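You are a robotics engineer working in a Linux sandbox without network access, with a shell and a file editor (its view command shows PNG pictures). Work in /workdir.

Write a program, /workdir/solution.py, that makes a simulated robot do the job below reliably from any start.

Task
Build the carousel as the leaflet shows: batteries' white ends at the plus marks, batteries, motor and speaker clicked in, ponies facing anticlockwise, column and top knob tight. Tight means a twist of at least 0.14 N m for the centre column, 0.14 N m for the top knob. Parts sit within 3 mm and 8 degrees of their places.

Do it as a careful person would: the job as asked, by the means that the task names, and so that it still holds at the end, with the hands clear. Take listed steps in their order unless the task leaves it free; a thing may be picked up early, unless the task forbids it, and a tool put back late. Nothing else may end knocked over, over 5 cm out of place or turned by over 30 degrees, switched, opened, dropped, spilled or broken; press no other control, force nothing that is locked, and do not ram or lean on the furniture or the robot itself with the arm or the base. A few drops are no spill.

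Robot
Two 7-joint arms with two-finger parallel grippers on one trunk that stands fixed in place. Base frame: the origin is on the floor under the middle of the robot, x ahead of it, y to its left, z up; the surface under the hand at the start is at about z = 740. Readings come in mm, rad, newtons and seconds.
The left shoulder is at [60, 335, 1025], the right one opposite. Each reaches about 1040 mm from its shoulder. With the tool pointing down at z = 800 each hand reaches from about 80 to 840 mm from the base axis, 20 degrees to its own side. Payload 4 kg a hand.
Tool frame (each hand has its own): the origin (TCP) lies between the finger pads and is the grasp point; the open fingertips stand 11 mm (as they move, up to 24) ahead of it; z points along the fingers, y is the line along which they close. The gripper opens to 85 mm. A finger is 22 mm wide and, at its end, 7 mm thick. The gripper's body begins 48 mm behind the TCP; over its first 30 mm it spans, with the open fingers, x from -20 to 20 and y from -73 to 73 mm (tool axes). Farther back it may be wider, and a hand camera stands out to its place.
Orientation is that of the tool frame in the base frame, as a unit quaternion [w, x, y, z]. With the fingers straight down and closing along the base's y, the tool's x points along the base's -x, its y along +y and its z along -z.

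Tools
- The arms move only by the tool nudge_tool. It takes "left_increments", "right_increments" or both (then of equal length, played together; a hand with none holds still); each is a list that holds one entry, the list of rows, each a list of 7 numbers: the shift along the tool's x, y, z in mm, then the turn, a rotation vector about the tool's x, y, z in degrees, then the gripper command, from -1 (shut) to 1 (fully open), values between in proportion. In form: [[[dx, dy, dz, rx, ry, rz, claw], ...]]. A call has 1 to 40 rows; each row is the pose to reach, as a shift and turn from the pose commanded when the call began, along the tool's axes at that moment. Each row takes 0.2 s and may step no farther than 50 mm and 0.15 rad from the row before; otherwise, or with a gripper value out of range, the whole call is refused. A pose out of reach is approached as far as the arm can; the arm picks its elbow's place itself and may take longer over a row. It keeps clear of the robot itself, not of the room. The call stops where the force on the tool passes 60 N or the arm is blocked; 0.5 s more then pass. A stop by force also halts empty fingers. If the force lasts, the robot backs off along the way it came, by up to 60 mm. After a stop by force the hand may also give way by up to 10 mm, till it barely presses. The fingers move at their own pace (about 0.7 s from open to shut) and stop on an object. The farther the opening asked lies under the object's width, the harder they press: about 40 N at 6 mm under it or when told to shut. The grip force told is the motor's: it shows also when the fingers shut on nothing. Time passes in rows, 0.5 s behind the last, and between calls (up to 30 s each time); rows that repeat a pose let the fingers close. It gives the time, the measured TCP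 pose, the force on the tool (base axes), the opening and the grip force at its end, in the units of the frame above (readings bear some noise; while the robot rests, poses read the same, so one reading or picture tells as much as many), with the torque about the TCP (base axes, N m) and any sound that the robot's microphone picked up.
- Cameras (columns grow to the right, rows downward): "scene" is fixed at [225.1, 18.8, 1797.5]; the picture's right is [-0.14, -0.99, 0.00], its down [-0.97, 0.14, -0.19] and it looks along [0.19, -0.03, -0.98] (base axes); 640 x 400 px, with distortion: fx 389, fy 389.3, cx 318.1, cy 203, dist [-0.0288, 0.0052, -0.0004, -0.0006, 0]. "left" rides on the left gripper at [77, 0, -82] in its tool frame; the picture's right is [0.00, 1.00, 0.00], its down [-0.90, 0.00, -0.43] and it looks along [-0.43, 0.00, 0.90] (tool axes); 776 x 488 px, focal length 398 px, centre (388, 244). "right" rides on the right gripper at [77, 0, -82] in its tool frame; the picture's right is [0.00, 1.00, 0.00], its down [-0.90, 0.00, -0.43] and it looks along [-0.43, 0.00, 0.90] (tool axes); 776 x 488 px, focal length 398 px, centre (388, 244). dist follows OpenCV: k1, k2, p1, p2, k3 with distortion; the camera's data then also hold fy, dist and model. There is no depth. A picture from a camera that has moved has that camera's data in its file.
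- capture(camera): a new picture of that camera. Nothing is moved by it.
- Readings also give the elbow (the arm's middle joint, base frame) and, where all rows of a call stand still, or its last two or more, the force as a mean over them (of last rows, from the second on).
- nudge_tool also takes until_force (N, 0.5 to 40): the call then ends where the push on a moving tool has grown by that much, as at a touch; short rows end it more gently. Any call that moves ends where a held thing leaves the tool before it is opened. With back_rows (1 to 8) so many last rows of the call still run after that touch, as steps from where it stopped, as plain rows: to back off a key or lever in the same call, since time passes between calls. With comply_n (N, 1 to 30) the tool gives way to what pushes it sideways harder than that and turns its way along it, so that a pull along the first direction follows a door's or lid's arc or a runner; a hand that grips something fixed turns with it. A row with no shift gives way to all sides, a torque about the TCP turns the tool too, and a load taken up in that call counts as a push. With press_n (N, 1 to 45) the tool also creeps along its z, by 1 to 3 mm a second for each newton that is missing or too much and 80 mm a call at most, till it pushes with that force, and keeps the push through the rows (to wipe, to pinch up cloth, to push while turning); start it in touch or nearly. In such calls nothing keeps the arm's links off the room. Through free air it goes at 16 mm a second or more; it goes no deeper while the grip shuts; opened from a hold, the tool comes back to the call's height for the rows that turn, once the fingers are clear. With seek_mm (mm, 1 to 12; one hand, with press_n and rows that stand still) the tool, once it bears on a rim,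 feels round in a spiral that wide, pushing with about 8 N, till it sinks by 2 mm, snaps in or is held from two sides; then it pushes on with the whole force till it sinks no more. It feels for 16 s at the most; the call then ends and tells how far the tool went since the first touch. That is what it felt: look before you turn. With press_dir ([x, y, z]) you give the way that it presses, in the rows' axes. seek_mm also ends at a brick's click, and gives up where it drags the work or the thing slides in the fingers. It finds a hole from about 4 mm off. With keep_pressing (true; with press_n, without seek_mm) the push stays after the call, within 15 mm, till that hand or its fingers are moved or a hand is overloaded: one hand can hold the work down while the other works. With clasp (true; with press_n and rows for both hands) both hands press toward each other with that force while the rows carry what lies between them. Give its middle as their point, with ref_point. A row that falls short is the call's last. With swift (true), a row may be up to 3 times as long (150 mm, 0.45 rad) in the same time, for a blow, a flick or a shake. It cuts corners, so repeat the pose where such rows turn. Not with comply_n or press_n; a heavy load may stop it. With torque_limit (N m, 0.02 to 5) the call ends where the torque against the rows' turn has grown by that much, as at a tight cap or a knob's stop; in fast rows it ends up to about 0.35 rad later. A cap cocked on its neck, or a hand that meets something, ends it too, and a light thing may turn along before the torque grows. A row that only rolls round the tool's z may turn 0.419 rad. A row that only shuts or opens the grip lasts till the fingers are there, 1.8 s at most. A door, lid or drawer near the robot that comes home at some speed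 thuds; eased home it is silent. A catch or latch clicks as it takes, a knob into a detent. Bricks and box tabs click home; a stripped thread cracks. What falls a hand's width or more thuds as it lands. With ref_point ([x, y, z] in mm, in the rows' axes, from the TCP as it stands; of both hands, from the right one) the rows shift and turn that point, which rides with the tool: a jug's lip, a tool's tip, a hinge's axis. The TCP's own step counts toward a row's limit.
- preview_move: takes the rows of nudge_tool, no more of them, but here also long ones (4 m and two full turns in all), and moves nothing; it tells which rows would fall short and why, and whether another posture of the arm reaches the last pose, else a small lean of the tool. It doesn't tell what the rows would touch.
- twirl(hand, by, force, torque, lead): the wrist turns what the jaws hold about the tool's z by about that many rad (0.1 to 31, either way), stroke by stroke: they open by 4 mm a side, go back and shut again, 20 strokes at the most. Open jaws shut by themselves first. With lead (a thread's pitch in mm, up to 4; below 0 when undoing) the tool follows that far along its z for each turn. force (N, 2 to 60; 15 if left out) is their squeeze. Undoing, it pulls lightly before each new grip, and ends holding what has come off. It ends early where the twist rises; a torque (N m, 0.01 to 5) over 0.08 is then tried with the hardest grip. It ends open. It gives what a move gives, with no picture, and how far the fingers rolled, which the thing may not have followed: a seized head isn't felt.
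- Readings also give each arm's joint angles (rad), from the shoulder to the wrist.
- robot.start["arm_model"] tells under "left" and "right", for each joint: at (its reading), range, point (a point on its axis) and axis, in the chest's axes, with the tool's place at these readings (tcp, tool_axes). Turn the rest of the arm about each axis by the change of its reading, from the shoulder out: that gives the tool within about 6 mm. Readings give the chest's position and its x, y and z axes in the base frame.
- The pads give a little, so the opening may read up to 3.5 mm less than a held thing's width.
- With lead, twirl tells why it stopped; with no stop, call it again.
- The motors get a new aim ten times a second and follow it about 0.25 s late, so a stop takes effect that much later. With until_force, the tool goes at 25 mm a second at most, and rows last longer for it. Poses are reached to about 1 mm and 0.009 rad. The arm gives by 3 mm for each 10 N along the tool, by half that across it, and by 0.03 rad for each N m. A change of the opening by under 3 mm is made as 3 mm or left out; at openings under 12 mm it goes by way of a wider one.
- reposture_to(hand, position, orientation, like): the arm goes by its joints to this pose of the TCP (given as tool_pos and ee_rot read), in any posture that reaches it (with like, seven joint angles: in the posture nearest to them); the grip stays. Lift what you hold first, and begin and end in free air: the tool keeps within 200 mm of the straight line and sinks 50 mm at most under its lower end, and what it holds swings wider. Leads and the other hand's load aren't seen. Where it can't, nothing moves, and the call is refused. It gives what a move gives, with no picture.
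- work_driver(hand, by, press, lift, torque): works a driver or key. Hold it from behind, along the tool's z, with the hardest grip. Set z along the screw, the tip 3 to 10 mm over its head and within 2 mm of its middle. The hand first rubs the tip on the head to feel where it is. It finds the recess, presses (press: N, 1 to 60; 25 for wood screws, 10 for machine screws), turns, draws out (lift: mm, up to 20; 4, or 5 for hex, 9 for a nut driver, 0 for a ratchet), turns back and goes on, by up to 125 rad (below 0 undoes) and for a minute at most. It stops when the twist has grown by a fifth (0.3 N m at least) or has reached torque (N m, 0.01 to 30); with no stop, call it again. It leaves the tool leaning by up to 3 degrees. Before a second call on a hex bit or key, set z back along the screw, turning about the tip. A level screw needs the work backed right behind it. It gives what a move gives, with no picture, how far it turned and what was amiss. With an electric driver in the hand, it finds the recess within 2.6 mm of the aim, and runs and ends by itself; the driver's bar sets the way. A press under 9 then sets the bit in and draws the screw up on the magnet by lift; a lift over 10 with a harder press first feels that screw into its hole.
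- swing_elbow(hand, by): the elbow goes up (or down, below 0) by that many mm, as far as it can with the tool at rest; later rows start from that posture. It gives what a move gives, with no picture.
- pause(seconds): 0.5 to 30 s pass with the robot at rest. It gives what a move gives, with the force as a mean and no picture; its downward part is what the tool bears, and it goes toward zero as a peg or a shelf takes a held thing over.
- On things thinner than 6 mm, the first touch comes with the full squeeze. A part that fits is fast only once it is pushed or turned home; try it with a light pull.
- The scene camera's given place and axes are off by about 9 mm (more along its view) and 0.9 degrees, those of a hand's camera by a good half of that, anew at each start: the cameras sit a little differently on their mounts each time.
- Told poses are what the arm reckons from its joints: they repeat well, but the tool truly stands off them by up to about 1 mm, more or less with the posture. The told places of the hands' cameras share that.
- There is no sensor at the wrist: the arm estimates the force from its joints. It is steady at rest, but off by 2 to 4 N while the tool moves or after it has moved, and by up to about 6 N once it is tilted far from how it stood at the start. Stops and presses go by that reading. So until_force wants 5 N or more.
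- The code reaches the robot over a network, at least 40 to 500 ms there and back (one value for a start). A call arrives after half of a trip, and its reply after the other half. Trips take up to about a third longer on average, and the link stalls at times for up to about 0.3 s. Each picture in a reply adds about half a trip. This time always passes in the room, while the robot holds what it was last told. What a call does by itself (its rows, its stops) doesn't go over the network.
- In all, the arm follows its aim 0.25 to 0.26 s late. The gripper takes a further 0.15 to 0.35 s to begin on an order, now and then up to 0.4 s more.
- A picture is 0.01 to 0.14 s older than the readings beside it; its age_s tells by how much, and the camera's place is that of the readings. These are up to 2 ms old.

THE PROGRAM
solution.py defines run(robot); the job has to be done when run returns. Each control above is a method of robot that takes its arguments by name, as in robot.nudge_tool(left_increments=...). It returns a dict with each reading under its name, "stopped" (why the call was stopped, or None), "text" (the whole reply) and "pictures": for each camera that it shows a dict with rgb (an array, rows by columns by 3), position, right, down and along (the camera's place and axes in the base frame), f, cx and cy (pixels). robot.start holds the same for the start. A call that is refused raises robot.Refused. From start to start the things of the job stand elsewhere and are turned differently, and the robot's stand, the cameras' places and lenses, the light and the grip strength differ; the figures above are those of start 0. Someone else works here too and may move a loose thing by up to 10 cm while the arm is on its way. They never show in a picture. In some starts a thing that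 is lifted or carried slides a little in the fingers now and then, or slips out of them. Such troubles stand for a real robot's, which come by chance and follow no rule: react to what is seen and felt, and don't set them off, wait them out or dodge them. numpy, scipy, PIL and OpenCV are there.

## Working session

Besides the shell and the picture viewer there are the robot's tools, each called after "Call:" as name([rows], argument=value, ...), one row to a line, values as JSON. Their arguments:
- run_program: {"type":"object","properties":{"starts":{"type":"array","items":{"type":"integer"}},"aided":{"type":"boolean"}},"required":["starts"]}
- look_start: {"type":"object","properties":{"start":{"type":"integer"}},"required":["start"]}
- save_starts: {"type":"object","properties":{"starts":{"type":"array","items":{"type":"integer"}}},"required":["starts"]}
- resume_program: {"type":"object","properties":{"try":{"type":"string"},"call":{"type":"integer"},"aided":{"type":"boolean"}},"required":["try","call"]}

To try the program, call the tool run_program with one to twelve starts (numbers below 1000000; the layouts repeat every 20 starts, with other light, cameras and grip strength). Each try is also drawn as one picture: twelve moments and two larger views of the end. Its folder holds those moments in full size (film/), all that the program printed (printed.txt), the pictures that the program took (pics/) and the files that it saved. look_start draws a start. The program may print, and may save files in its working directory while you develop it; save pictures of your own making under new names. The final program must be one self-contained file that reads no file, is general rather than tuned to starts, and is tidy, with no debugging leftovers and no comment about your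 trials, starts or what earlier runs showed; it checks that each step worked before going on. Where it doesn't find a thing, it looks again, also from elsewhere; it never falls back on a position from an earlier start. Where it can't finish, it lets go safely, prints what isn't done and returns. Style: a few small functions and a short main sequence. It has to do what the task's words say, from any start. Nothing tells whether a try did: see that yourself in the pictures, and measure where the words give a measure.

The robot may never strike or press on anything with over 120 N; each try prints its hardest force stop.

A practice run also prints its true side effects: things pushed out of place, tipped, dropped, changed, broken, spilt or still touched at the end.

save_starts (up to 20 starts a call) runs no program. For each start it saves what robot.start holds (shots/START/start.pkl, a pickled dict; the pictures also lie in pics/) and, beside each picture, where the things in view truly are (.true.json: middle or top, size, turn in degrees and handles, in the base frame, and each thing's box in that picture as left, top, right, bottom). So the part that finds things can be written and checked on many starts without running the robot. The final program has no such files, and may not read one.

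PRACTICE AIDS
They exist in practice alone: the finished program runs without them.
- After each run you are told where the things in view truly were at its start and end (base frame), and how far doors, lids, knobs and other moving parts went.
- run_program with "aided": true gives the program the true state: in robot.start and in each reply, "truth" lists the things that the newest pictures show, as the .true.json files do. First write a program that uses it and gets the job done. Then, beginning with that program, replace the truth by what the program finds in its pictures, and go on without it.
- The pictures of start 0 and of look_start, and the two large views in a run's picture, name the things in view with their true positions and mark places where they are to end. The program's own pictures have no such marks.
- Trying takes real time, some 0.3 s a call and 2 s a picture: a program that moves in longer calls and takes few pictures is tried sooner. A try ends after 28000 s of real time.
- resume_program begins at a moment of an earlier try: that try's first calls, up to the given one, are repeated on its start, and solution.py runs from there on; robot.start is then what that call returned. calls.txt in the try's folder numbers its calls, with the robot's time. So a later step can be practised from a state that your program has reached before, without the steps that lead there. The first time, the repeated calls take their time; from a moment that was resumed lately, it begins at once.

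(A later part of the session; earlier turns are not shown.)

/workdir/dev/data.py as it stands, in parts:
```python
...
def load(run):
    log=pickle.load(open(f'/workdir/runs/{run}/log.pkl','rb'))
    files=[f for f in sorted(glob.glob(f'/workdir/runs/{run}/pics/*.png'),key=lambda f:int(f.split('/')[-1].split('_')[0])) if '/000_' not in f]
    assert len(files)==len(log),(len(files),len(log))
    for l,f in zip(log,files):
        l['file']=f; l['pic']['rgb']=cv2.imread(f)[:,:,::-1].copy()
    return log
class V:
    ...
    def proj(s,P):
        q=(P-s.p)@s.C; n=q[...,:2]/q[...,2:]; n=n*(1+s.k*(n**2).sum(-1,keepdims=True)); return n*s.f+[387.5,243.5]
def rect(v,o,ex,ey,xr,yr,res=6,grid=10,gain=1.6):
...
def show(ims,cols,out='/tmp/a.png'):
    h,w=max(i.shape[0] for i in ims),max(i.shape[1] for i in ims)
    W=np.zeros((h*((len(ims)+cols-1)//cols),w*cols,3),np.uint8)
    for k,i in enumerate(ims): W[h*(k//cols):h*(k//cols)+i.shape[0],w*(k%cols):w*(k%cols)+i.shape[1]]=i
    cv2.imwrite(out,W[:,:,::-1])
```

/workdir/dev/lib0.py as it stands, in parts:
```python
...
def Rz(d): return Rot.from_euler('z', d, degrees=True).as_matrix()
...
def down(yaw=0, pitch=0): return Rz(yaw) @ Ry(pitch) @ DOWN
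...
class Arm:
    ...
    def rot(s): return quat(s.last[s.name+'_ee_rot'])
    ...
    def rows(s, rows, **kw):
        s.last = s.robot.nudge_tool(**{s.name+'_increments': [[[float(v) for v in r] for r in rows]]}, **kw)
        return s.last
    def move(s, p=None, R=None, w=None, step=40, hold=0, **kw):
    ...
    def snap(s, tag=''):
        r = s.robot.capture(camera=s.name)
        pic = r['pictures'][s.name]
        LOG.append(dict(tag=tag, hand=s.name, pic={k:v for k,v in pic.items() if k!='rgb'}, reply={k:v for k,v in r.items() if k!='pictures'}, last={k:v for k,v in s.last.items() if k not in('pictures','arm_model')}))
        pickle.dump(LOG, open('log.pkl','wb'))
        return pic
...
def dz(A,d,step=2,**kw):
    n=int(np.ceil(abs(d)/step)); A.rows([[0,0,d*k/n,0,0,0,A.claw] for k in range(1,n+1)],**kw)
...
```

Call:
resume_program(try="005_start0", call=219, aided=true)

```text
start 0: the program ran to its end; ended at 479 s after 131 calls; force stops 0; side effects: ca column is still touched; picture: runs/007_start0/film.png
truly, at the start (base frame, mm): carousel base middle [552.0, -60.0, 768.0], turned -90.0 degrees; crown gear middle [448.0, -318.0, 748.0], turned -99.0 degrees; turntable middle [569.0, 299.0, 748.0], turned 47.0 degrees; pony middle [342.0, 152.0, 787.0], turned -90.0 degrees; pony middle [342.0, 86.0, 787.0], turned -90.0 degrees; pony middle [341.0, 20.0, 787.0], turned -90.0 degrees; pony middle [392.0, 152.0, 787.0], turned -90.0 degrees; pony middle [392.0, 86.0, 787.0], turned -90.0 degrees; pony middle [391.0, 20.0, 787.0], turned -90.0 degrees; striped canopy middle [635.0, -257.0, 760.0], turned 4.0 degrees; collar middle [522.0, -263.0, 744.0], turned -144.0 degrees; battery middle [472.0, -379.0, 747.0],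 turned 91.0 degrees; battery middle [478.0, -187.0, 747.0], turned 169.0 degrees; carousel motor middle [396.0, -77.0, 747.0], turned -140.0 degrees; speaker middle [608.0, 78.0, 746.0], turned 71.0 degrees; centre column middle [655.0, -382.0, 801.0], turned -74.0 degrees
truly, at the end (base frame, mm): carousel base middle [555.0, -56.0, 768.0], turned 168.0 degrees; turntable middle [556.0, -56.0, 778.0], turned -73.0 degrees; pony middle [342.0, 152.0, 787.0], turned -90.0 degrees; pony middle [342.0, 86.0, 787.0], turned -90.0 degrees; pony middle [341.0, 20.0, 787.0], turned -90.0 degrees; pony middle [392.0, 152.0, 787.0], turned -90.0 degrees; pony middle [392.0, 86.0, 787.0], turned -90.0 degrees; pony middle [391.0, 20.0, 787.0], turned -90.0 degrees; striped canopy middle [635.0, -257.0, 760.0], turned 4.0 degrees; collar middle [522.0, -263.0, 744.0], turned -144.0 degrees; battery middle [478.0, -187.0, 747.0], turned 169.0 degrees; centre column middle [555.0, -56.0, 847.0], turned 144.0 degrees; cell rest middle [407.0, -195.0, 745.0], turned -90.0 degrees; pony stand middle [367.0, 86.0, 747.0], turned -90.0 degrees; leaflet middle [835.0, -82.0, 873.0], turned -91.0 degrees; green plug middle [527.0, 530.0, 747.0], turned -90.0 degrees
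 -1.3  6.4] 0.34 [] [('base', 554.0, -57.0, 768.0, 172.0), ('lumn', 554.0, -57.0, 847.0, 165.0)]
more8 451.2 [553.9 -56.8 869.4] -79.4 [-1.1 -2.2  7.6] 0.47 [] [('base', 554.0, -56.0, 768.0, 170.0), ('lumn', 554.0, -56.0, 847.0, 163.0)]
more12 452.9 [554.1 -56.5 869.1] -89.8 [-0.7  0.3 10.6] 0.18 [] [('base', 554.0, -56.0, 768.0, 170.0), ('lumn', 554.0, -56.0, 847.0, 162.0)]
more12 454.6 [554.1 -56.4 868.6] -99.7 [-2.  -1.8 12.8] 0.46 [] [('base', 554.0, -56.0, 768.0, 170.0), ('lumn', 554.0, -56.0, 847.0, 162.0)]
more12 456.4 [554.  -56.7 868. ] -109.5 [-1.4  0.4 12.2] 0.31 [] [('base', 554.0, -56.0, 768.0, 170.0), ('lumn', 554.0, -56.0, 847.0, 161.0)]
more16 458.1 [554.1 -56.3 867.4] -119.7 [-2.2 -1.7 14.9] 0.29 [] [('base', 554.0, -56.0, 768.0, 170.0), ('lumn', 554.0, -56.0, 847.0, 161.0)]
more16 459.8 [554.2 -56.1 866.7] -129.6 [-1.2 -0.5 16.4] 0.51 [] [('base', 554.0, -56.0, 768.0, 170.0), ('lumn', 554.0, -56.0, 847.0, 160.0)]
more16 461.5 [554.7 -55.8 866.2] -139.7 [ 2.3 -1.  17.4] 0.29 [] [('base', 554.0, -56.0, 768.0, 170.0), ('lumn', 554.0, -56.0, 847.0, 160.0)]
more22 463.1 [555.3 -55.6 865.4] -149.1 [ 0.2 -1.3 19.3] 0.54 [] [('base', 554.0, -56.0, 768.0, 170.0), ('lumn', 554.0, -56.0, 847.0, 160.0)]
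more22 464.8 [555.4 -55.7 864.4] -159.5 [-0.7 -1.4 21.8] 0.41 [] [('base', 554.0, -56.0, 768.0, 169.0), ('lumn', 554.0, -56.0, 847.0, 159.0)]
more22 466.5 [556.1 -55.8 863.3] -169.6 [-1.4 -1.  21.1] 0.56 [] [('base', 555.0, -56.0, 768.0, 169.0), ('lumn', 555.0, -56.0, 847.0, 159.0)]
more30 468.2 [556.6 -56.1 862. ] -179.8 [-3.2 -2.  29.6] 0.42 [] [('base', 555.0, -56.0, 768.0, 169.0), ('lumn', 555.0, -56.0, 847.0, 158.0)]
more30 469.8 [557.1 -56.2 860.7] 170.2 [-0.3 -3.9 27.9] 0.37 [] [('base', 555.0, -56.0, 768.0, 169.0), ('lumn', 555.0, -56.0, 847.0, 158.0)]
more30 471.5 [557.5 -56.6 860.4] 161.2 [-1.8 -1.9 29. ] 0.63 [] [('base', 555.0, -56.0, 768.0, 169.0), ('lumn', 555.0, -56.0, 847.0, 154.0)]
more40 473.2 [557.7 -57.1 860.1] 151.1 [-4.  -8.5 39.3] 0.77 [] [('base', 555.0, -56.0, 768.0, 169.0), ('lumn', 555.0, -56.0, 847.0, 149.0)]
more40 474.8 [557.7 -57.5 860.1] 141.5 [-4.2 -5.8 40.1] 0.74 [] [('base', 555.0, -55.0, 768.0, 168.0), ('lumn', 555.0, -55.0, 847.0, 146.0)]
more40 476.5 [557.4 -57.6 860. ] 131.6 [-7.9 -7.9 39.8] 0.68 [] [('base', 555.0, -55.0, 768.0, 168.0), ('lumn', 555.0, -55.0, 847.0, 144.0)]
open 478.7 [557.5 -58.3 860.7] 131.3 [-1.3 -0.1  1.3] -0.24 [] [('base', 555.0, -56.0, 768.0, 168.0), ('lumn', 555.0, -56.0, 847.0, 144.0)]
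```

```bash
cd /workdir; d=$(ls -d runs/* | tail -1); echo $d; head -n 22 $d/printed.txt
```

```text
runs/007_start0
0.11/5 0.12/8 -0.1/7 -0.13/10 0.05/9 0.12/8 0.06/9 0.03/10 -0.03/4 0.01/10 -0.05/6 0.03/7 0.07/9 0.13/9
end 292.2 [550.5 -58.7 875.7] 89.8 [ 0.9 -1.5  8.7] 0.13 [] [('base', 551.0, -58.0, 768.0, -98.0), ('lumn', 551.0, -58.0, 851.0, 4.0)]
-0.03/9 -0.12/6 -0.07/7 -0.18/9 0.02/9 -0.05/7 -0.04/8 0.03/6 0.01/7 -0.08/9 -0.04/8 0.01/10 0.0/7 -0.04/8
end 322.1 [551.1 -58.4 874.3] 90.0 [-0.8 -0.7  7.9] -0.04 [] [('base', 551.0, -58.0, 768.0, -98.0), ('lumn', 551.0, -58.0, 850.0, 84.0)]
-0.19/9 -0.1/9 -0.11/6 0.05/9 0.0/9 0.1/7 0.04/6 0.01/10 -0.03/9 0.07/8 -0.09/8 -0.05/7 -0.03/8 0.05/10
end 351.9 [551.6 -58.7 873.1] 89.8 [-1.7 -0.2 10. ] 0.05 [] [('base', 552.0, -58.0, 768.0, -98.0), ('lumn', 552.0, -58.0, 849.0, 164.0)]
0.01/9 -0.04/10 0.03/8 -0.1/7 -0.09/7 0.03/7 -0.07/6 0.11/8 -0.01/6 -0.06/8 -0.2/7 0.09/10 0.09/10 0.09/5
end 381.8 [552.2 -58.8 872.4] 89.7 [-1.   0.8  5. ] 0.09 [] [('base', 552.0, -59.0, 768.0, -99.0), ('lumn', 552.0, -59.0, 848.0, -116.0)]
-0.08/8 -0.01/9 -0.11/10 -0.24/7 -0.03/10 -0.15/7 -0.03/9 0.06/8 0.0/8 0.04/7 -0.22/6 -0.15/6 0.0/9 -0.04/9
end 411.6 [552.8 -57.6 871.5] 90.2 [-0.7  0.4  8.9] -0.04 [] [('base', 553.0, -58.0, 768.0, -99.0), ('lumn', 553.0, -58.0, 847.0, -36.0)]
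roll 426.7 [553.4 -55.9 870.9] -69.1 [ 2.  -0.3  8.2] 0.21 [] [('base', 553.0, -55.0, 768.0, -107.0), ('lumn', 553.0, -55.0, 847.0, -108.0)]
roll 428.1 [553.2 -56.2 870.5] -89.0 [ 1.1 -0.8 10.2] 0.29 [] [('base', 553.0, -56.0, 768.0, -114.0), ('lumn', 553.0, -56.0, 847.0, -119.0)]
roll 429.6 [553.4 -56.3 870.3] -108.8 [0.2 0.9 9. ] 0.37 [] [('base', 554.0, -56.0, 768.0, -132.0), ('lumn', 554.0, -56.0, 847.0, -137.0)]
-0.12/10 0.02/9 0.28/10 0.21/8 0.29/10 0.37/9
end 429.6 [553.4 -56.3 870.3] -108.8 [0.2 0.9 9. ] 0.37 [] [('base', 554.0, -56.0, 768.0, -132.0), ('lumn', 554.0, -56.0, 847.0, -137.0)]
more0 437.9 [553.3 -57.2 870.7] 0.1 [1.1 0.2 1.4] 0.0 [] [('base', 554.0, -57.0, 768.0, -142.0), ('lumn', 554.0, -57.0, 847.0, -147.0)]
more0 439.5 [553.3 -57.2 870.7] -10.0 [1.9 2.5 1.6] -0.01 [] [('base', 554.0, -57.0, 768.0, -151.0), ('lumn', 554.0, -57.0, 847.0, -156.0)]
more0 441.2 [553.6 -57.1 870.6] -20.0 [1.4 2.9 0.2] 0.12 [] [('base', 554.0, -57.0, 768.0, -160.0), ('lumn', 554.0, -57.0, 847.0, -166.0)]
more4 442.9 [553.9 -57.5 870.6] -29.7 [ 0.9 -0.8  4.4] 0.34 [] [('base', 554.0, -58.0, 768.0, -167.0), ('lumn', 554.0, -58.0, 847.0, -173.0)]
more4 444.6 [553.5 -57.5 870.5] -39.6 [0.3 1.1 3.8] 0.17 [] [('base', 554.0, -58.0, 768.0, -176.0), ('lumn', 554.0, -58.0, 847.0, 178.0)]
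more4 446.2 [553.4 -56.7 870.5] -49.9 [-0.4  0.1  3.6] 0.28 [] [('base', 554.0, -57.0, 768.0, 174.0), ('lumn', 554.0, -57.0, 847.0, 168.0)]
more8 447.9 [553.5 -56.9 870.2] -59.7 [-0.4 -0.9 10.5] 0.51 [] [('base', 554.0, -57.0, 768.0, 172.0), ('lumn', 554.0, -57.0, 847.0, 166.0)]
```

```bash
cd /workdir; cat dev/lib0.py > solution.py; cat >> solution.py <<'EOF'

def run(robot):
    np.set_printoptions(precision=2,suppress=True,linewidth=200)
    L, R = Arm(robot, 'left'), Arm(robot, 'right')
    L.move([450, 400, 1050], down(30))
    def cam(p):
        C=np.array([p['right'],p['down'],p['along']]).T; return p['position']+C@[0,34.3,106.9]
    R.move([560,-60,870],down(-90))
    for k in range(5):
        p=R.snap('base'); print(R.last['t'],R.pos-R.p,cam(p)-R.p,p['age_s'])
        R.last=robot.pause(seconds=0.5+k*0.3)
    rng=np.random.default_rng(0)
    for mode in ('half','third','dither'):
        E=[]
        for t in range(9):
            p=np.array([560,-60,870])+rng.uniform(-50,50,3)*[1,1,.3]; R.move(p,down(rng.uniform(-140,-80)))
            e=[np.linalg.norm((R.pos-p)[:2])]
            for k in range(4):
                g={'half':.5,'third':.3,'dither':1/(k+1.3)}[mode]
                d=R.rot.T@((p-R.pos)*[1,1,0])*g
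                R.rows([[d[0],d[1],1.5*(mode=='dither'),0,0,0,1]]); e.append(np.linalg.norm((R.pos-p)[:2]))
            dz(R,3,1); e.append(np.linalg.norm((R.pos-p)[:2])); E.append(e)
        print(mode,np.sqrt((np.array(E)**2).mean(0)),np.max(E,0))
EOF
```

```text
(no output)
```

Call:
run_program(starts=[0,2])

```text
start 0: the program ran to its end; ended at 180 s after 174 calls; force stops 0; side effects: none; picture: runs/008_start0/film.png
truly, at the start (base frame, mm): carousel base middle [552.0, -60.0, 768.0], turned -90.0 degrees; crown gear middle [448.0, -318.0, 748.0], turned -99.0 degrees; turntable middle [569.0, 299.0, 748.0], turned 47.0 degrees; pony middle [342.0, 152.0, 787.0], turned -90.0 degrees; pony middle [342.0, 86.0, 787.0], turned -90.0 degrees; pony middle [341.0, 20.0, 787.0], turned -90.0 degrees; pony middle [392.0, 152.0, 787.0], turned -90.0 degrees; pony middle [392.0, 86.0, 787.0], turned -90.0 degrees; pony middle [391.0, 20.0, 787.0], turned -90.0 degrees; striped canopy middle [635.0, -257.0, 760.0], turned 4.0 degrees; collar middle [522.0, -263.0, 744.0], turned -144.0 degrees; battery middle [472.0, -379.0, 747.0], turned 91.0 degrees; battery middle [478.0, -187.0, 747.0], turned 169.0 degrees; carousel motor middle [396.0, -77.0, 747.0], turned -140.0 degrees; speaker middle [608.0, 78.0, 746.0], turned 71.0 degrees; centre column middle [655.0, -382.0, 801.0], turned -74.0 degrees
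truly, at the end (base frame, mm): carousel base middle [552.0, -60.0, 768.0], turned -90.0 degrees; crown gear middle [448.0, -318.0, 748.0], turned -99.0 degrees; turntable middle [569.0, 299.0, 748.0], turned 47.0 degrees; pony middle [342.0, 152.0, 787.0], turned -90.0 degrees; pony middle [342.0, 86.0, 787.0], turned -90.0 degrees; pony middle [341.0, 20.0, 787.0], turned -90.0 degrees; pony middle [392.0, 152.0, 787.0], turned -90.0 degrees; pony middle [392.0, 86.0, 787.0], turned -90.0 degrees; pony middle [391.0, 20.0, 787.0], turned -90.0 degrees; striped canopy middle [635.0, -257.0, 760.0], turned 4.0 degrees; collar middle [522.0, -263.0, 744.0], turned -144.0 degrees; battery middle [472.0, -379.0, 747.0], turned 91.0 degrees; battery middle [478.0, -187.0, 747.0], turned 169.0 degrees; carousel motor middle [396.0, -77.0, 747.0], turned -140.0 degrees; speaker middle [608.0, 78.0, 746.0], turned 71.0 degrees; centre column middle [655.0, -382.0, 801.0], turned -74.0 degrees
5.9 [ 0.4 -0.5 -0.7] [-0.02  0.34 -0.36] 0.046
7.3 [ 0.3 -0.4  0.1] [ 0.08  0.03 -0.04] 0.022
9.1 [ 0.3 -0.4  0.1] [ 0.07 -0.07 -0.04] 0.033
11.2 [ 0.3 -0.4  0.1] [ 0.07 -0.07 -0.04] 0.034
13.5 [ 0.3 -0.4  0.1] [ 0.08  0.03 -0.04] 0.027
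half [0.6  0.46 0.64 0.68 0.54 0.49] [0.91 0.71 1.17 1.13 0.8  0.69]
third [0.7  0.66 0.59 0.47 0.48 0.65] [1.36 1.16 0.94 0.65 0.65 1.  ]
dither [0.55 0.58 0.39 0.39 0.4  0.36] [0.91 1.14 0.62 0.64 0.57 0.54]

start 2: the program ran to its end; ended at 187 s after 174 calls; force stops 0; side effects: none; picture: runs/008_start2/film.png
truly, at the start (base frame, mm): carousel base middle [614.0, -86.0, 768.0], turned -92.0 degrees; crown gear middle [482.0, -496.0, 748.0], turned 129.0 degrees; turntable middle [642.0, 117.0, 748.0], turned 18.0 degrees; pony middle [453.0, 282.0, 787.0], turned -88.0 degrees; pony middle [455.0, 216.0, 787.0], turned -88.0 degrees; pony middle [458.0, 150.0, 787.0], turned -88.0 degrees; pony middle [503.0, 284.0, 787.0], turned -88.0 degrees; pony middle [505.0, 218.0, 787.0], turned -88.0 degrees; pony middle [508.0, 152.0, 787.0], turned -88.0 degrees; striped canopy middle [652.0, -278.0, 760.0], turned 175.0 degrees; collar middle [501.0, -415.0, 744.0], turned 83.0 degrees; battery middle [438.0, 69.0, 747.0], turned 85.0 degrees; battery middle [531.0, -287.0, 747.0], turned -13.0 degrees; carousel motor middle [385.0, -185.0, 747.0], turned 13.0 degrees; speaker middle [416.0, -98.0, 746.0], turned 41.0 degrees; centre column middle [539.0, -375.0, 801.0], turned -106.0 degrees
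truly, at the end (base frame, mm): carousel base middle [614.0, -86.0, 768.0], turned -92.0 degrees; turntable middle [642.0, 117.0, 748.0], turned 18.0 degrees; pony middle [453.0, 282.0, 787.0], turned -88.0 degrees; pony middle [455.0, 216.0, 787.0], turned -88.0 degrees; pony middle [458.0, 150.0, 787.0], turned -88.0 degrees; pony middle [503.0, 284.0, 787.0], turned -88.0 degrees; pony middle [505.0, 218.0, 787.0], turned -88.0 degrees; pony middle [508.0, 152.0, 787.0], turned -88.0 degrees; striped canopy middle [652.0, -278.0, 760.0], turned 175.0 degrees; battery middle [438.0, 69.0, 747.0], turned 85.0 degrees; battery middle [531.0, -287.0, 747.0], turned -13.0 degrees; carousel motor middle [385.0, -185.0, 747.0], turned 13.0 degrees; speaker middle [416.0, -98.0, 746.0], turned 41.0 degrees; top knob middle [531.0, -219.0, 755.0], turned -160.0 degrees; cell rest middle [457.0, -195.0, 745.0], turned -90.0 degrees; pony stand middle [480.0, 217.0, 747.0], turned -88.0 degrees
6.1 [ 0.  -0.9 -0.8] [-0.01 -0.93 -0.27] 0.049
7.6 [-0.3 -0.4 -0.4] [ 0.01 -0.66 -0.45] 0.046
9.3 [-0.2 -0.5 -0.3] [ 0.02 -0.66 -0.45] 0.025
11.4 [-0.2 -0.4 -0.3] [ 0.01 -0.66 -0.45] 0.052
13.8 [-0.2 -0.5 -0.3] [ 0.02 -0.66 -0.45] 0.044
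half [0.55 0.37 0.5  0.64 0.39 0.37] [1.03 0.67 1.12 1.54 0.69 0.57]
third [0.59 0.3  0.32 0.49 0.42 0.52] [1.07 0.4  0.49 1.   0.81 0.85]
dither [0.82 0.73 0.52 0.42 0.44 0.5 ] [1.26 1.25 0.8  0.64 0.91 0.8 ]
```

```bash
cd /workdir/dev; cat > colstat.py <<'EOF'
from geo import *
SP={'carousel base':(90,{'teal':[(0,25,4),(0,-25,4),(-25,0,4),(60,25,4),(-50,30,4)],'plus':[(21,63,4),(21,-63,4)],'noplus':[(-21,63,4),(-21,-63,4)]}),
'turntable':(0,{'cream':[(35,0,4),(-35,0,4),(0,45,4),(0,-45,4)],'red':[(72.5,0,4),(-72.5,0,4),(0,72.5,4),(0,-72.5,4)]}),
'striped canopy':(0,{'canA':[(48,13,17),(-48,-13,17)],'canB':[(48,-13,17),(-48,13,17)]}),
'crown gear':(0,{'gear':[(18,0,5),(-18,0,5),(0,18,5),(0,-18,5)],'ghole':[(0,0,15)]}),
'collar':(0,{'collar':[(7,0,8),(-7,0,8),(0,7,8),(0,-7,8)],'chole':[(0,0,8)]}),
'battery':(90,{'green':[(-8,0,9),(-16,0,9),(0,0,9)],'bwhite':[(17,0,9)]}),
'centre column':(0,{'sky':[(0,0,30),(0,0,45)],'yellow':[(0,0,82)]}),
'speaker':(0,{'black':[(8,0,12),(-8,0,12),(0,8,12),(0,-8,12)],'dome':[(0,0,12)]})}
out={}; ims=[]
for s in range(20):
    d=pickle.load(open(f'../shots/{s}/start.pkl','rb'))
    for h in ('left','right'):
        v=V(dict(pic=d['pictures'][h],hand=h),[0]*6); th=json.load(open(f'../shots/{s}/pics/000_{h}.true.json'))['things']
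        lg=np.log(cv2.GaussianBlur(v.rgb.astype(np.float32),(0,0),1)+8)
        c=lg[60:290:3,200:576:3].reshape(-1,3); br=c[:,2]-c[:,0]; bg=c[:,2]-c[:,1]; mat=np.median(c[bg>np.percentile(bg,50)],0)
        f=lambda c:[c[0]-c[1],c[2]-c[1],c.mean()]
        out.setdefault('MAT',[]).append(f(mat))
        big=[t for t in th if t['name'] in('turntable','striped canopy') and 'box' in t]
        for t in th:
            if t['name'] not in SP or 'box' not in t: continue
            b=t['box']
            if b[0]<3 or b[2]>773 or b[1]<3 or b[3]>305: continue
            sh=np.array([b[0]+b[2],b[1]+b[3]])/2-0.5-v.proj(np.array(t['centre']))
            if t['size'][0]>100:
                a=np.radians(np.arange(0,360,5)); r=t['size'][0]/2; zt={'carousel base':26,'turntable':4}.get(t['name'],10)
                q=v.proj(np.vstack([np.c_[t['centre'][0]+r*np.cos(a),t['centre'][1]+r*np.sin(a),0*a+740+z] for z in (0,zt)])); sh=np.array([b[0]+b[2],b[1]+b[3]])/2-0.5-(q.min(0)+q.max(0))/2
            for k,P in SP[t['name']][1].items():
                uv=np.round(v.proj(np.array(P)@Rz(t['yaw']+SP[t['name']][0]).T+[*t['centre'][:2],740])+sh).astype(int)
                out.setdefault(k,[]).append(f(np.median(lg[uv[:,1],uv[:,0]],0)-mat))
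for k,a in out.items():
    a=np.array(a); print(k,len(a),np.median(a,0).round(2),np.percentile(a,4,0).round(2),np.percentile(a,96,0).round(2))
EOF
python3 colstat.py
```

```text
MAT 40 [-0.16  0.11  4.84] [-0.23  0.06  4.61] [-0.1   0.21  5.03]
teal 10 [-0.81 -0.09 -0.31] [-0.92 -0.09 -0.43] [-0.68 -0.08 -0.22]
plus 10 [ 0.17 -0.18  0.25] [-0.1  -0.19 -0.08] [ 0.19 -0.14  0.39]
noplus 10 [-0.71 -0.1  -0.49] [-0.76 -0.19 -0.59] [-0.39 -0.09 -0.4 ]
cream 5 [ 0.24 -0.3   0.45] [ 0.22 -0.3   0.41] [ 0.24 -0.28  0.5 ]
red 5 [ 0.99 -0.28 -0.22] [ 0.89 -0.3  -0.35] [ 1.16 -0.27 -0.15]
black 27 [ 0.17 -0.13 -0.64] [ 0.16 -0.15 -0.75] [ 0.18 -0.11 -0.53]
dome 27 [ 0.17 -0.15  0.37] [ 0.16 -0.16  0.25] [ 0.19 -0.13  0.56]
collar 17 [ 0.22 -0.28  0.52] [ 0.19 -0.29  0.44] [ 0.24 -0.26  0.58]
chole 17 [ 0.21 -0.26 -0.62] [ 0.12 -0.37 -1.07] [ 0.26 -0.15 -0.19]
green 29 [-0.15 -0.34 -0.52] [-0.22 -0.36 -0.64] [ 0.03 -0.23 -0.08]
bwhite 29 [ 0.2  -0.21  0.49] [ 0.18 -0.21  0.41] [ 0.22 -0.15  0.55]
gear 11 [ 0.19 -0.2   0.5 ] [ 0.18 -0.2   0.42] [ 0.2  -0.18  0.56]
ghole 11 [ 0.18 -0.19 -1.  ] [ 0.04 -0.23 -1.54] [ 0.21 -0.03 -0.11]
sky 5 [-0.03 -0.25  0.13] [-0.28 -1.   -0.05] [ 0.37 -0.08  0.17]
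yellow 5 [ 0.25 -0.29  0.39] [ 0.16 -0.58  0.05] [ 0.34 -0.14  0.45]
canA 7 [ 0.22 -0.29  0.52] [ 0.22 -0.29  0.45] [ 0.23 -0.28  0.6 ]
canB 7 [ 1.34 -0.28 -0.35] [ 1.04 -0.32 -0.41] [ 1.41 -0.24 -0.11]
```

```bash
cd /workdir/dev; python3 -c "
from geo import *
for run,idx in (('004_start0',range(0,16)),('003_start0',(0,1,8,14,19,22,28,43,53,67,71,75))):
  log=load(run)
  for i in idx:
    l=log[i]; lg=np.log(cv2.GaussianBlur(l['pic']['rgb'].astype(np.float32),(0,0),2)+8)[::3,::3].reshape(-1,3)
    f=np.c_[lg[:,0]-lg[:,1],lg[:,2]-lg[:,1],lg.mean(1)]
    m=(f[:,0]>-0.4)&(f[:,0]<-0.06)&(f[:,1]>0.03)&(f[:,1]<0.35)
    print(i,l['hand'][0],l['tag'],m.mean().round(2),np.median(f[m],0).round(2) if m.any() else '',f.mean(0).round(2))
"
python3 -c "
from geo import *
ims=[]
for s in range(20):
    d=pickle.load(open(f'../shots/{s}/start.pkl','rb')); best=None
    for h in ('left','right'):
        th=[t for t in json.load(open(f'../shots/{s}/pics/000_{h}.true.json'))['things'] if t['name']=='carousel base'][0]
        v=V(dict(pic=d['pictures'][h],hand=h),[0]*6); u=v.proj(np.array(th['centre'])); sc=abs(u[0]-388)
        if best is None or sc<best[0]: best=(sc,v,th)
    _,v,th=best; R=Rz(th['yaw']+90); ims.append(rect(v,[*th['centre'][:2],744],R[:,0],R[:,1],(-90,90),(-90,90),1.1,1000,1.4))
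show(ims,7)"
```

```text
0 r held 0.4 [-0.12  0.05  4.66] [-0.06 -0.1   4.49]
1 r over 0.26 [-0.12  0.05  4.62] [-0.25 -0.04  4.17]
2 r in 0.22 [-0.12  0.04  4.63] [-0.3  -0.04  4.09]
3 r after 0.42 [-0.12  0.05  4.55] [-0.12 -0.04  4.26]
4 r held 0.39 [-0.13  0.05  4.7 ] [-0.11 -0.04  4.52]
5 r over 0.3 [-0.13  0.05  4.6 ] [-0.44 -0.03  4.14]
6 r in 0.21 [-0.13  0.05  4.6 ] [-0.56 -0.04  4.05]
7 r after 0.45 [-0.13  0.05  4.7 ] [-0.22 -0.03  4.41]
8 l held 0.49 [-0.16  0.07  4.7 ] [-0.18 -0.01  4.48]
9 l over 0.64 [-0.17  0.07  4.66] [-0.24  0.03  4.37]
10 l in 0.68 [-0.17  0.07  4.64] [-0.23  0.03  4.36]
11 l after 0.61 [-0.16  0.07  4.71] [-0.18  0.02  4.43]
12 r held 0.41 [-0.12  0.05  4.56] [-0.01 -0.07  4.47]
13 r over 0.51 [-0.13  0.05  4.61] [-0.24 -0.01  4.3 ]
14 r in 0.43 [-0.13  0.05  4.62] [-0.37 -0.02  4.18]
15 r after 0.51 [-0.13  0.05  4.56] [-0.13 -0.02  4.33]
0 r base 0.6 [-0.13  0.05  4.68] [-0.14 -0.01  4.48]
1 r base 0.58 [-0.13  0.05  4.61] [-0.19 -0.01  4.38]
8 r base 0.52 [-0.13  0.05  4.7 ] [-0.19 -0.02  4.39]
14 r canopy 0.47 [-0.12  0.05  4.47] [-0.04 -0.05  4.39]
19 r canopy 0.37 [-0.12  0.04  4.42] [-0.02 -0.07  4.39]
22 r column 0.39 [-0.12  0.05  4.59] [-0.02 -0.12  4.48]
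28 r knob 0.46 [-0.12  0.05  4.61] [-0.07 -0.07  4.57]
43 r motor 0.44 [-0.13  0.05  4.63] [-0.13 -0.04  4.48]
53 l table 0.39 [-0.16  0.08  4.77] [-0.01 -0.03  4.7 ]
67 l speaker 0.69 [-0.16  0.08  4.66] [-0.25  0.04  4.38]
71 l pony 0.41 [-0.16  0.07  4.6 ] [-0.06 -0.02  4.51]
75 l pony 0.34 [-0.16  0.07  4.48] [-0.04 -0.04  4.17]
```

View /tmp/a.png

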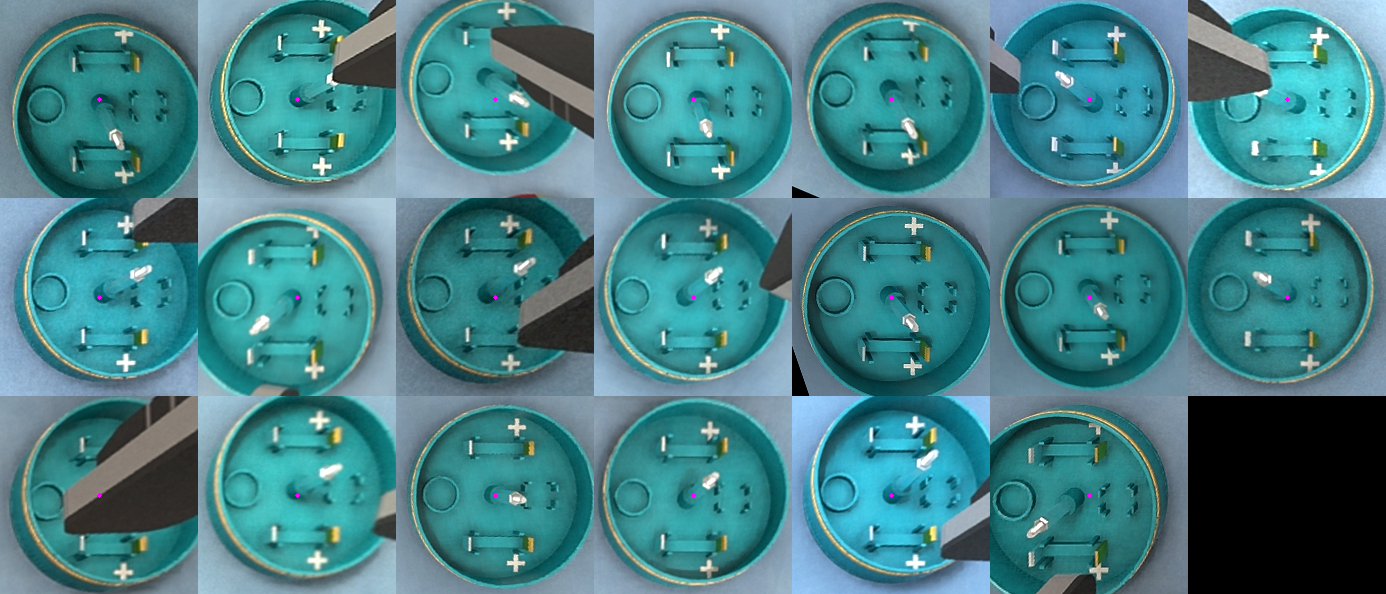

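```bash
cd /workdir; ls; ls dev runs; wc -l dev/*.py; cat dev/lib0.py
```

```text
dev
pics
runs
shots
solution.py
start0
dev:
colstat.py
data.py
g1.pkl
geo.py
geo2.py
lib0.py
mont.py
sift_cal.py

runs:
002_start0
003_start0
004_start0
005_start0
006_start0
007_start0
008_start0
008_start2
   32 dev/colstat.py
   32 dev/data.py
   94 dev/geo.py
   25 dev/geo2.py
   74 dev/lib0.py
   11 dev/mont.py
   41 dev/sift_cal.py
  309 total
import numpy as np, cv2, pickle, json
from scipy.spatial.transform import Rotation as Rot

def quat(q): return Rot.from_quat([q[1], q[2], q[3], q[0]]).as_matrix()
def Rz(d): return Rot.from_euler('z', d, degrees=True).as_matrix()
def Ry(d): return Rot.from_euler('y', d, degrees=True).as_matrix()
def Rx(d): return Rot.from_euler('x', d, degrees=True).as_matrix()
DOWN = np.diag([-1., 1., -1.])
def down(yaw=0, pitch=0): return Rz(yaw) @ Ry(pitch) @ DOWN
CAM = np.array([77., 0, -82]); CAMZ = np.array([-0.428, 0, 0.9038])

class Arm:
    def __init__(s, robot, name):
        s.robot, s.name = robot, name
        s.last = robot.start
        s.sync(); s.claw = s.width/42.5-1 if s.width < 84 else 1
    def sync(s):
        s.p = s.pos.copy(); s.R = s.rot.copy()
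    @property
    def pos(s): return np.array(s.last[s.name+'_tool_pos'], float)
    @property
    def rot(s): return quat(s.last[s.name+'_ee_rot'])
    @property
    def width(s): return s.last[s.name+'_grip_width']
    @property
    def force(s): return np.array(s.last[s.name+'_contact_force'], float)
    def rows(s, rows, **kw):
        s.last = s.robot.nudge_tool(**{s.name+'_increments': [[[float(v) for v in r] for r in rows]]}, **kw)
        return s.last
    def move(s, p=None, R=None, w=None, step=40, hold=0, **kw):
        p = s.p if p is None else np.array(p, float); R = s.R if R is None else R
        s.p, s.R = p, R
        if w is not None: s.claw = float(np.clip(w/42.5-1, -1, 1))
        while True:
            d = s.rot.T @ (p - s.pos); rv = Rot.from_matrix(s.rot.T @ R).as_rotvec()
            n = int(max(1, np.ceil(np.linalg.norm(d)/step), np.ceil(np.linalg.norm(rv)/0.14)))
            m = min(n, 40-hold)
            rows = [[*(d*k/n), *np.degrees(rv*k/n), s.claw] for k in range(1, m+1)]
            rows += [rows[-1]]*hold
            r = s.rows(rows, **kw)
            if r['stopped']:
                print('STOP', r['stopped']); return r
            if m == n:
                if np.linalg.norm(s.pos-p)>3: print('short', p, s.pos, extra(r))
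                return r
    def view(s, target, dist, yaw=0, pitch=0):
        R = down(yaw, pitch)
        return s.move(np.array(target) - R @ (CAM + CAMZ*dist), R)
    def snap(s, tag=''):
        r = s.robot.capture(camera=s.name)
        pic = r['pictures'][s.name]
        LOG.append(dict(tag=tag, hand=s.name, pic={k:v for k,v in pic.items() if k!='rgb'}, reply={k:v for k,v in r.items() if k!='pictures'}, last={k:v for k,v in s.last.items() if k not in('pictures','arm_model')}))
        pickle.dump(LOG, open('log.pkl','wb'))
        return pic
LOG=[]
def extra(r):
    return [l for l in r['text'].split('\n') if not l.startswith(('t:','left_','right_','chest'))]
def st(A,tag=''):
    r=A.last
    print(tag,'t',r['t'],'p',A.pos,'err',(A.pos-A.p).round(1),np.degrees(Rot.from_matrix(A.R.T@A.rot).as_rotvec()).round(2),'F',A.force,'M',r[A.name+'_moment'],'w',A.width,'g',r[A.name+'_grasp_force'],[e for e in extra(r) if 'allow a turn' not in e])
def fine(A,p,R=None,n=4,v=False):
    A.move(p,R)
    for i in range(n):
        if v: st(A,' fine')
        if np.linalg.norm((A.pos-A.p)[:2])<0.25 and not v: break
        A.move()
    if v: st(A,' fine')
def grip(A,w,n=1):
    A.claw=float(np.clip(w/42.5-1,-1,1)); A.rows([[0,0,0,0,0,0,A.claw]]*n)
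def dz(A,d,step=2,**kw):
    n=int(np.ceil(abs(d)/step)); A.rows([[0,0,d*k/n,0,0,0,A.claw] for k in range(1,n+1)],**kw)
TIP=24.5
def pick(A,x,y,ztip,yaw,w,zc=900):
    A.move([x,y,zc],down(yaw),w=w+16); fine(A,[x,y,ztip+TIP+25]); fine(A,[x,y,ztip+TIP]); st(A,'pre'); grip(A,0); st(A,'grip'); A.move([x,y,zc]); st(A,'lift'); A.snap('held')
```

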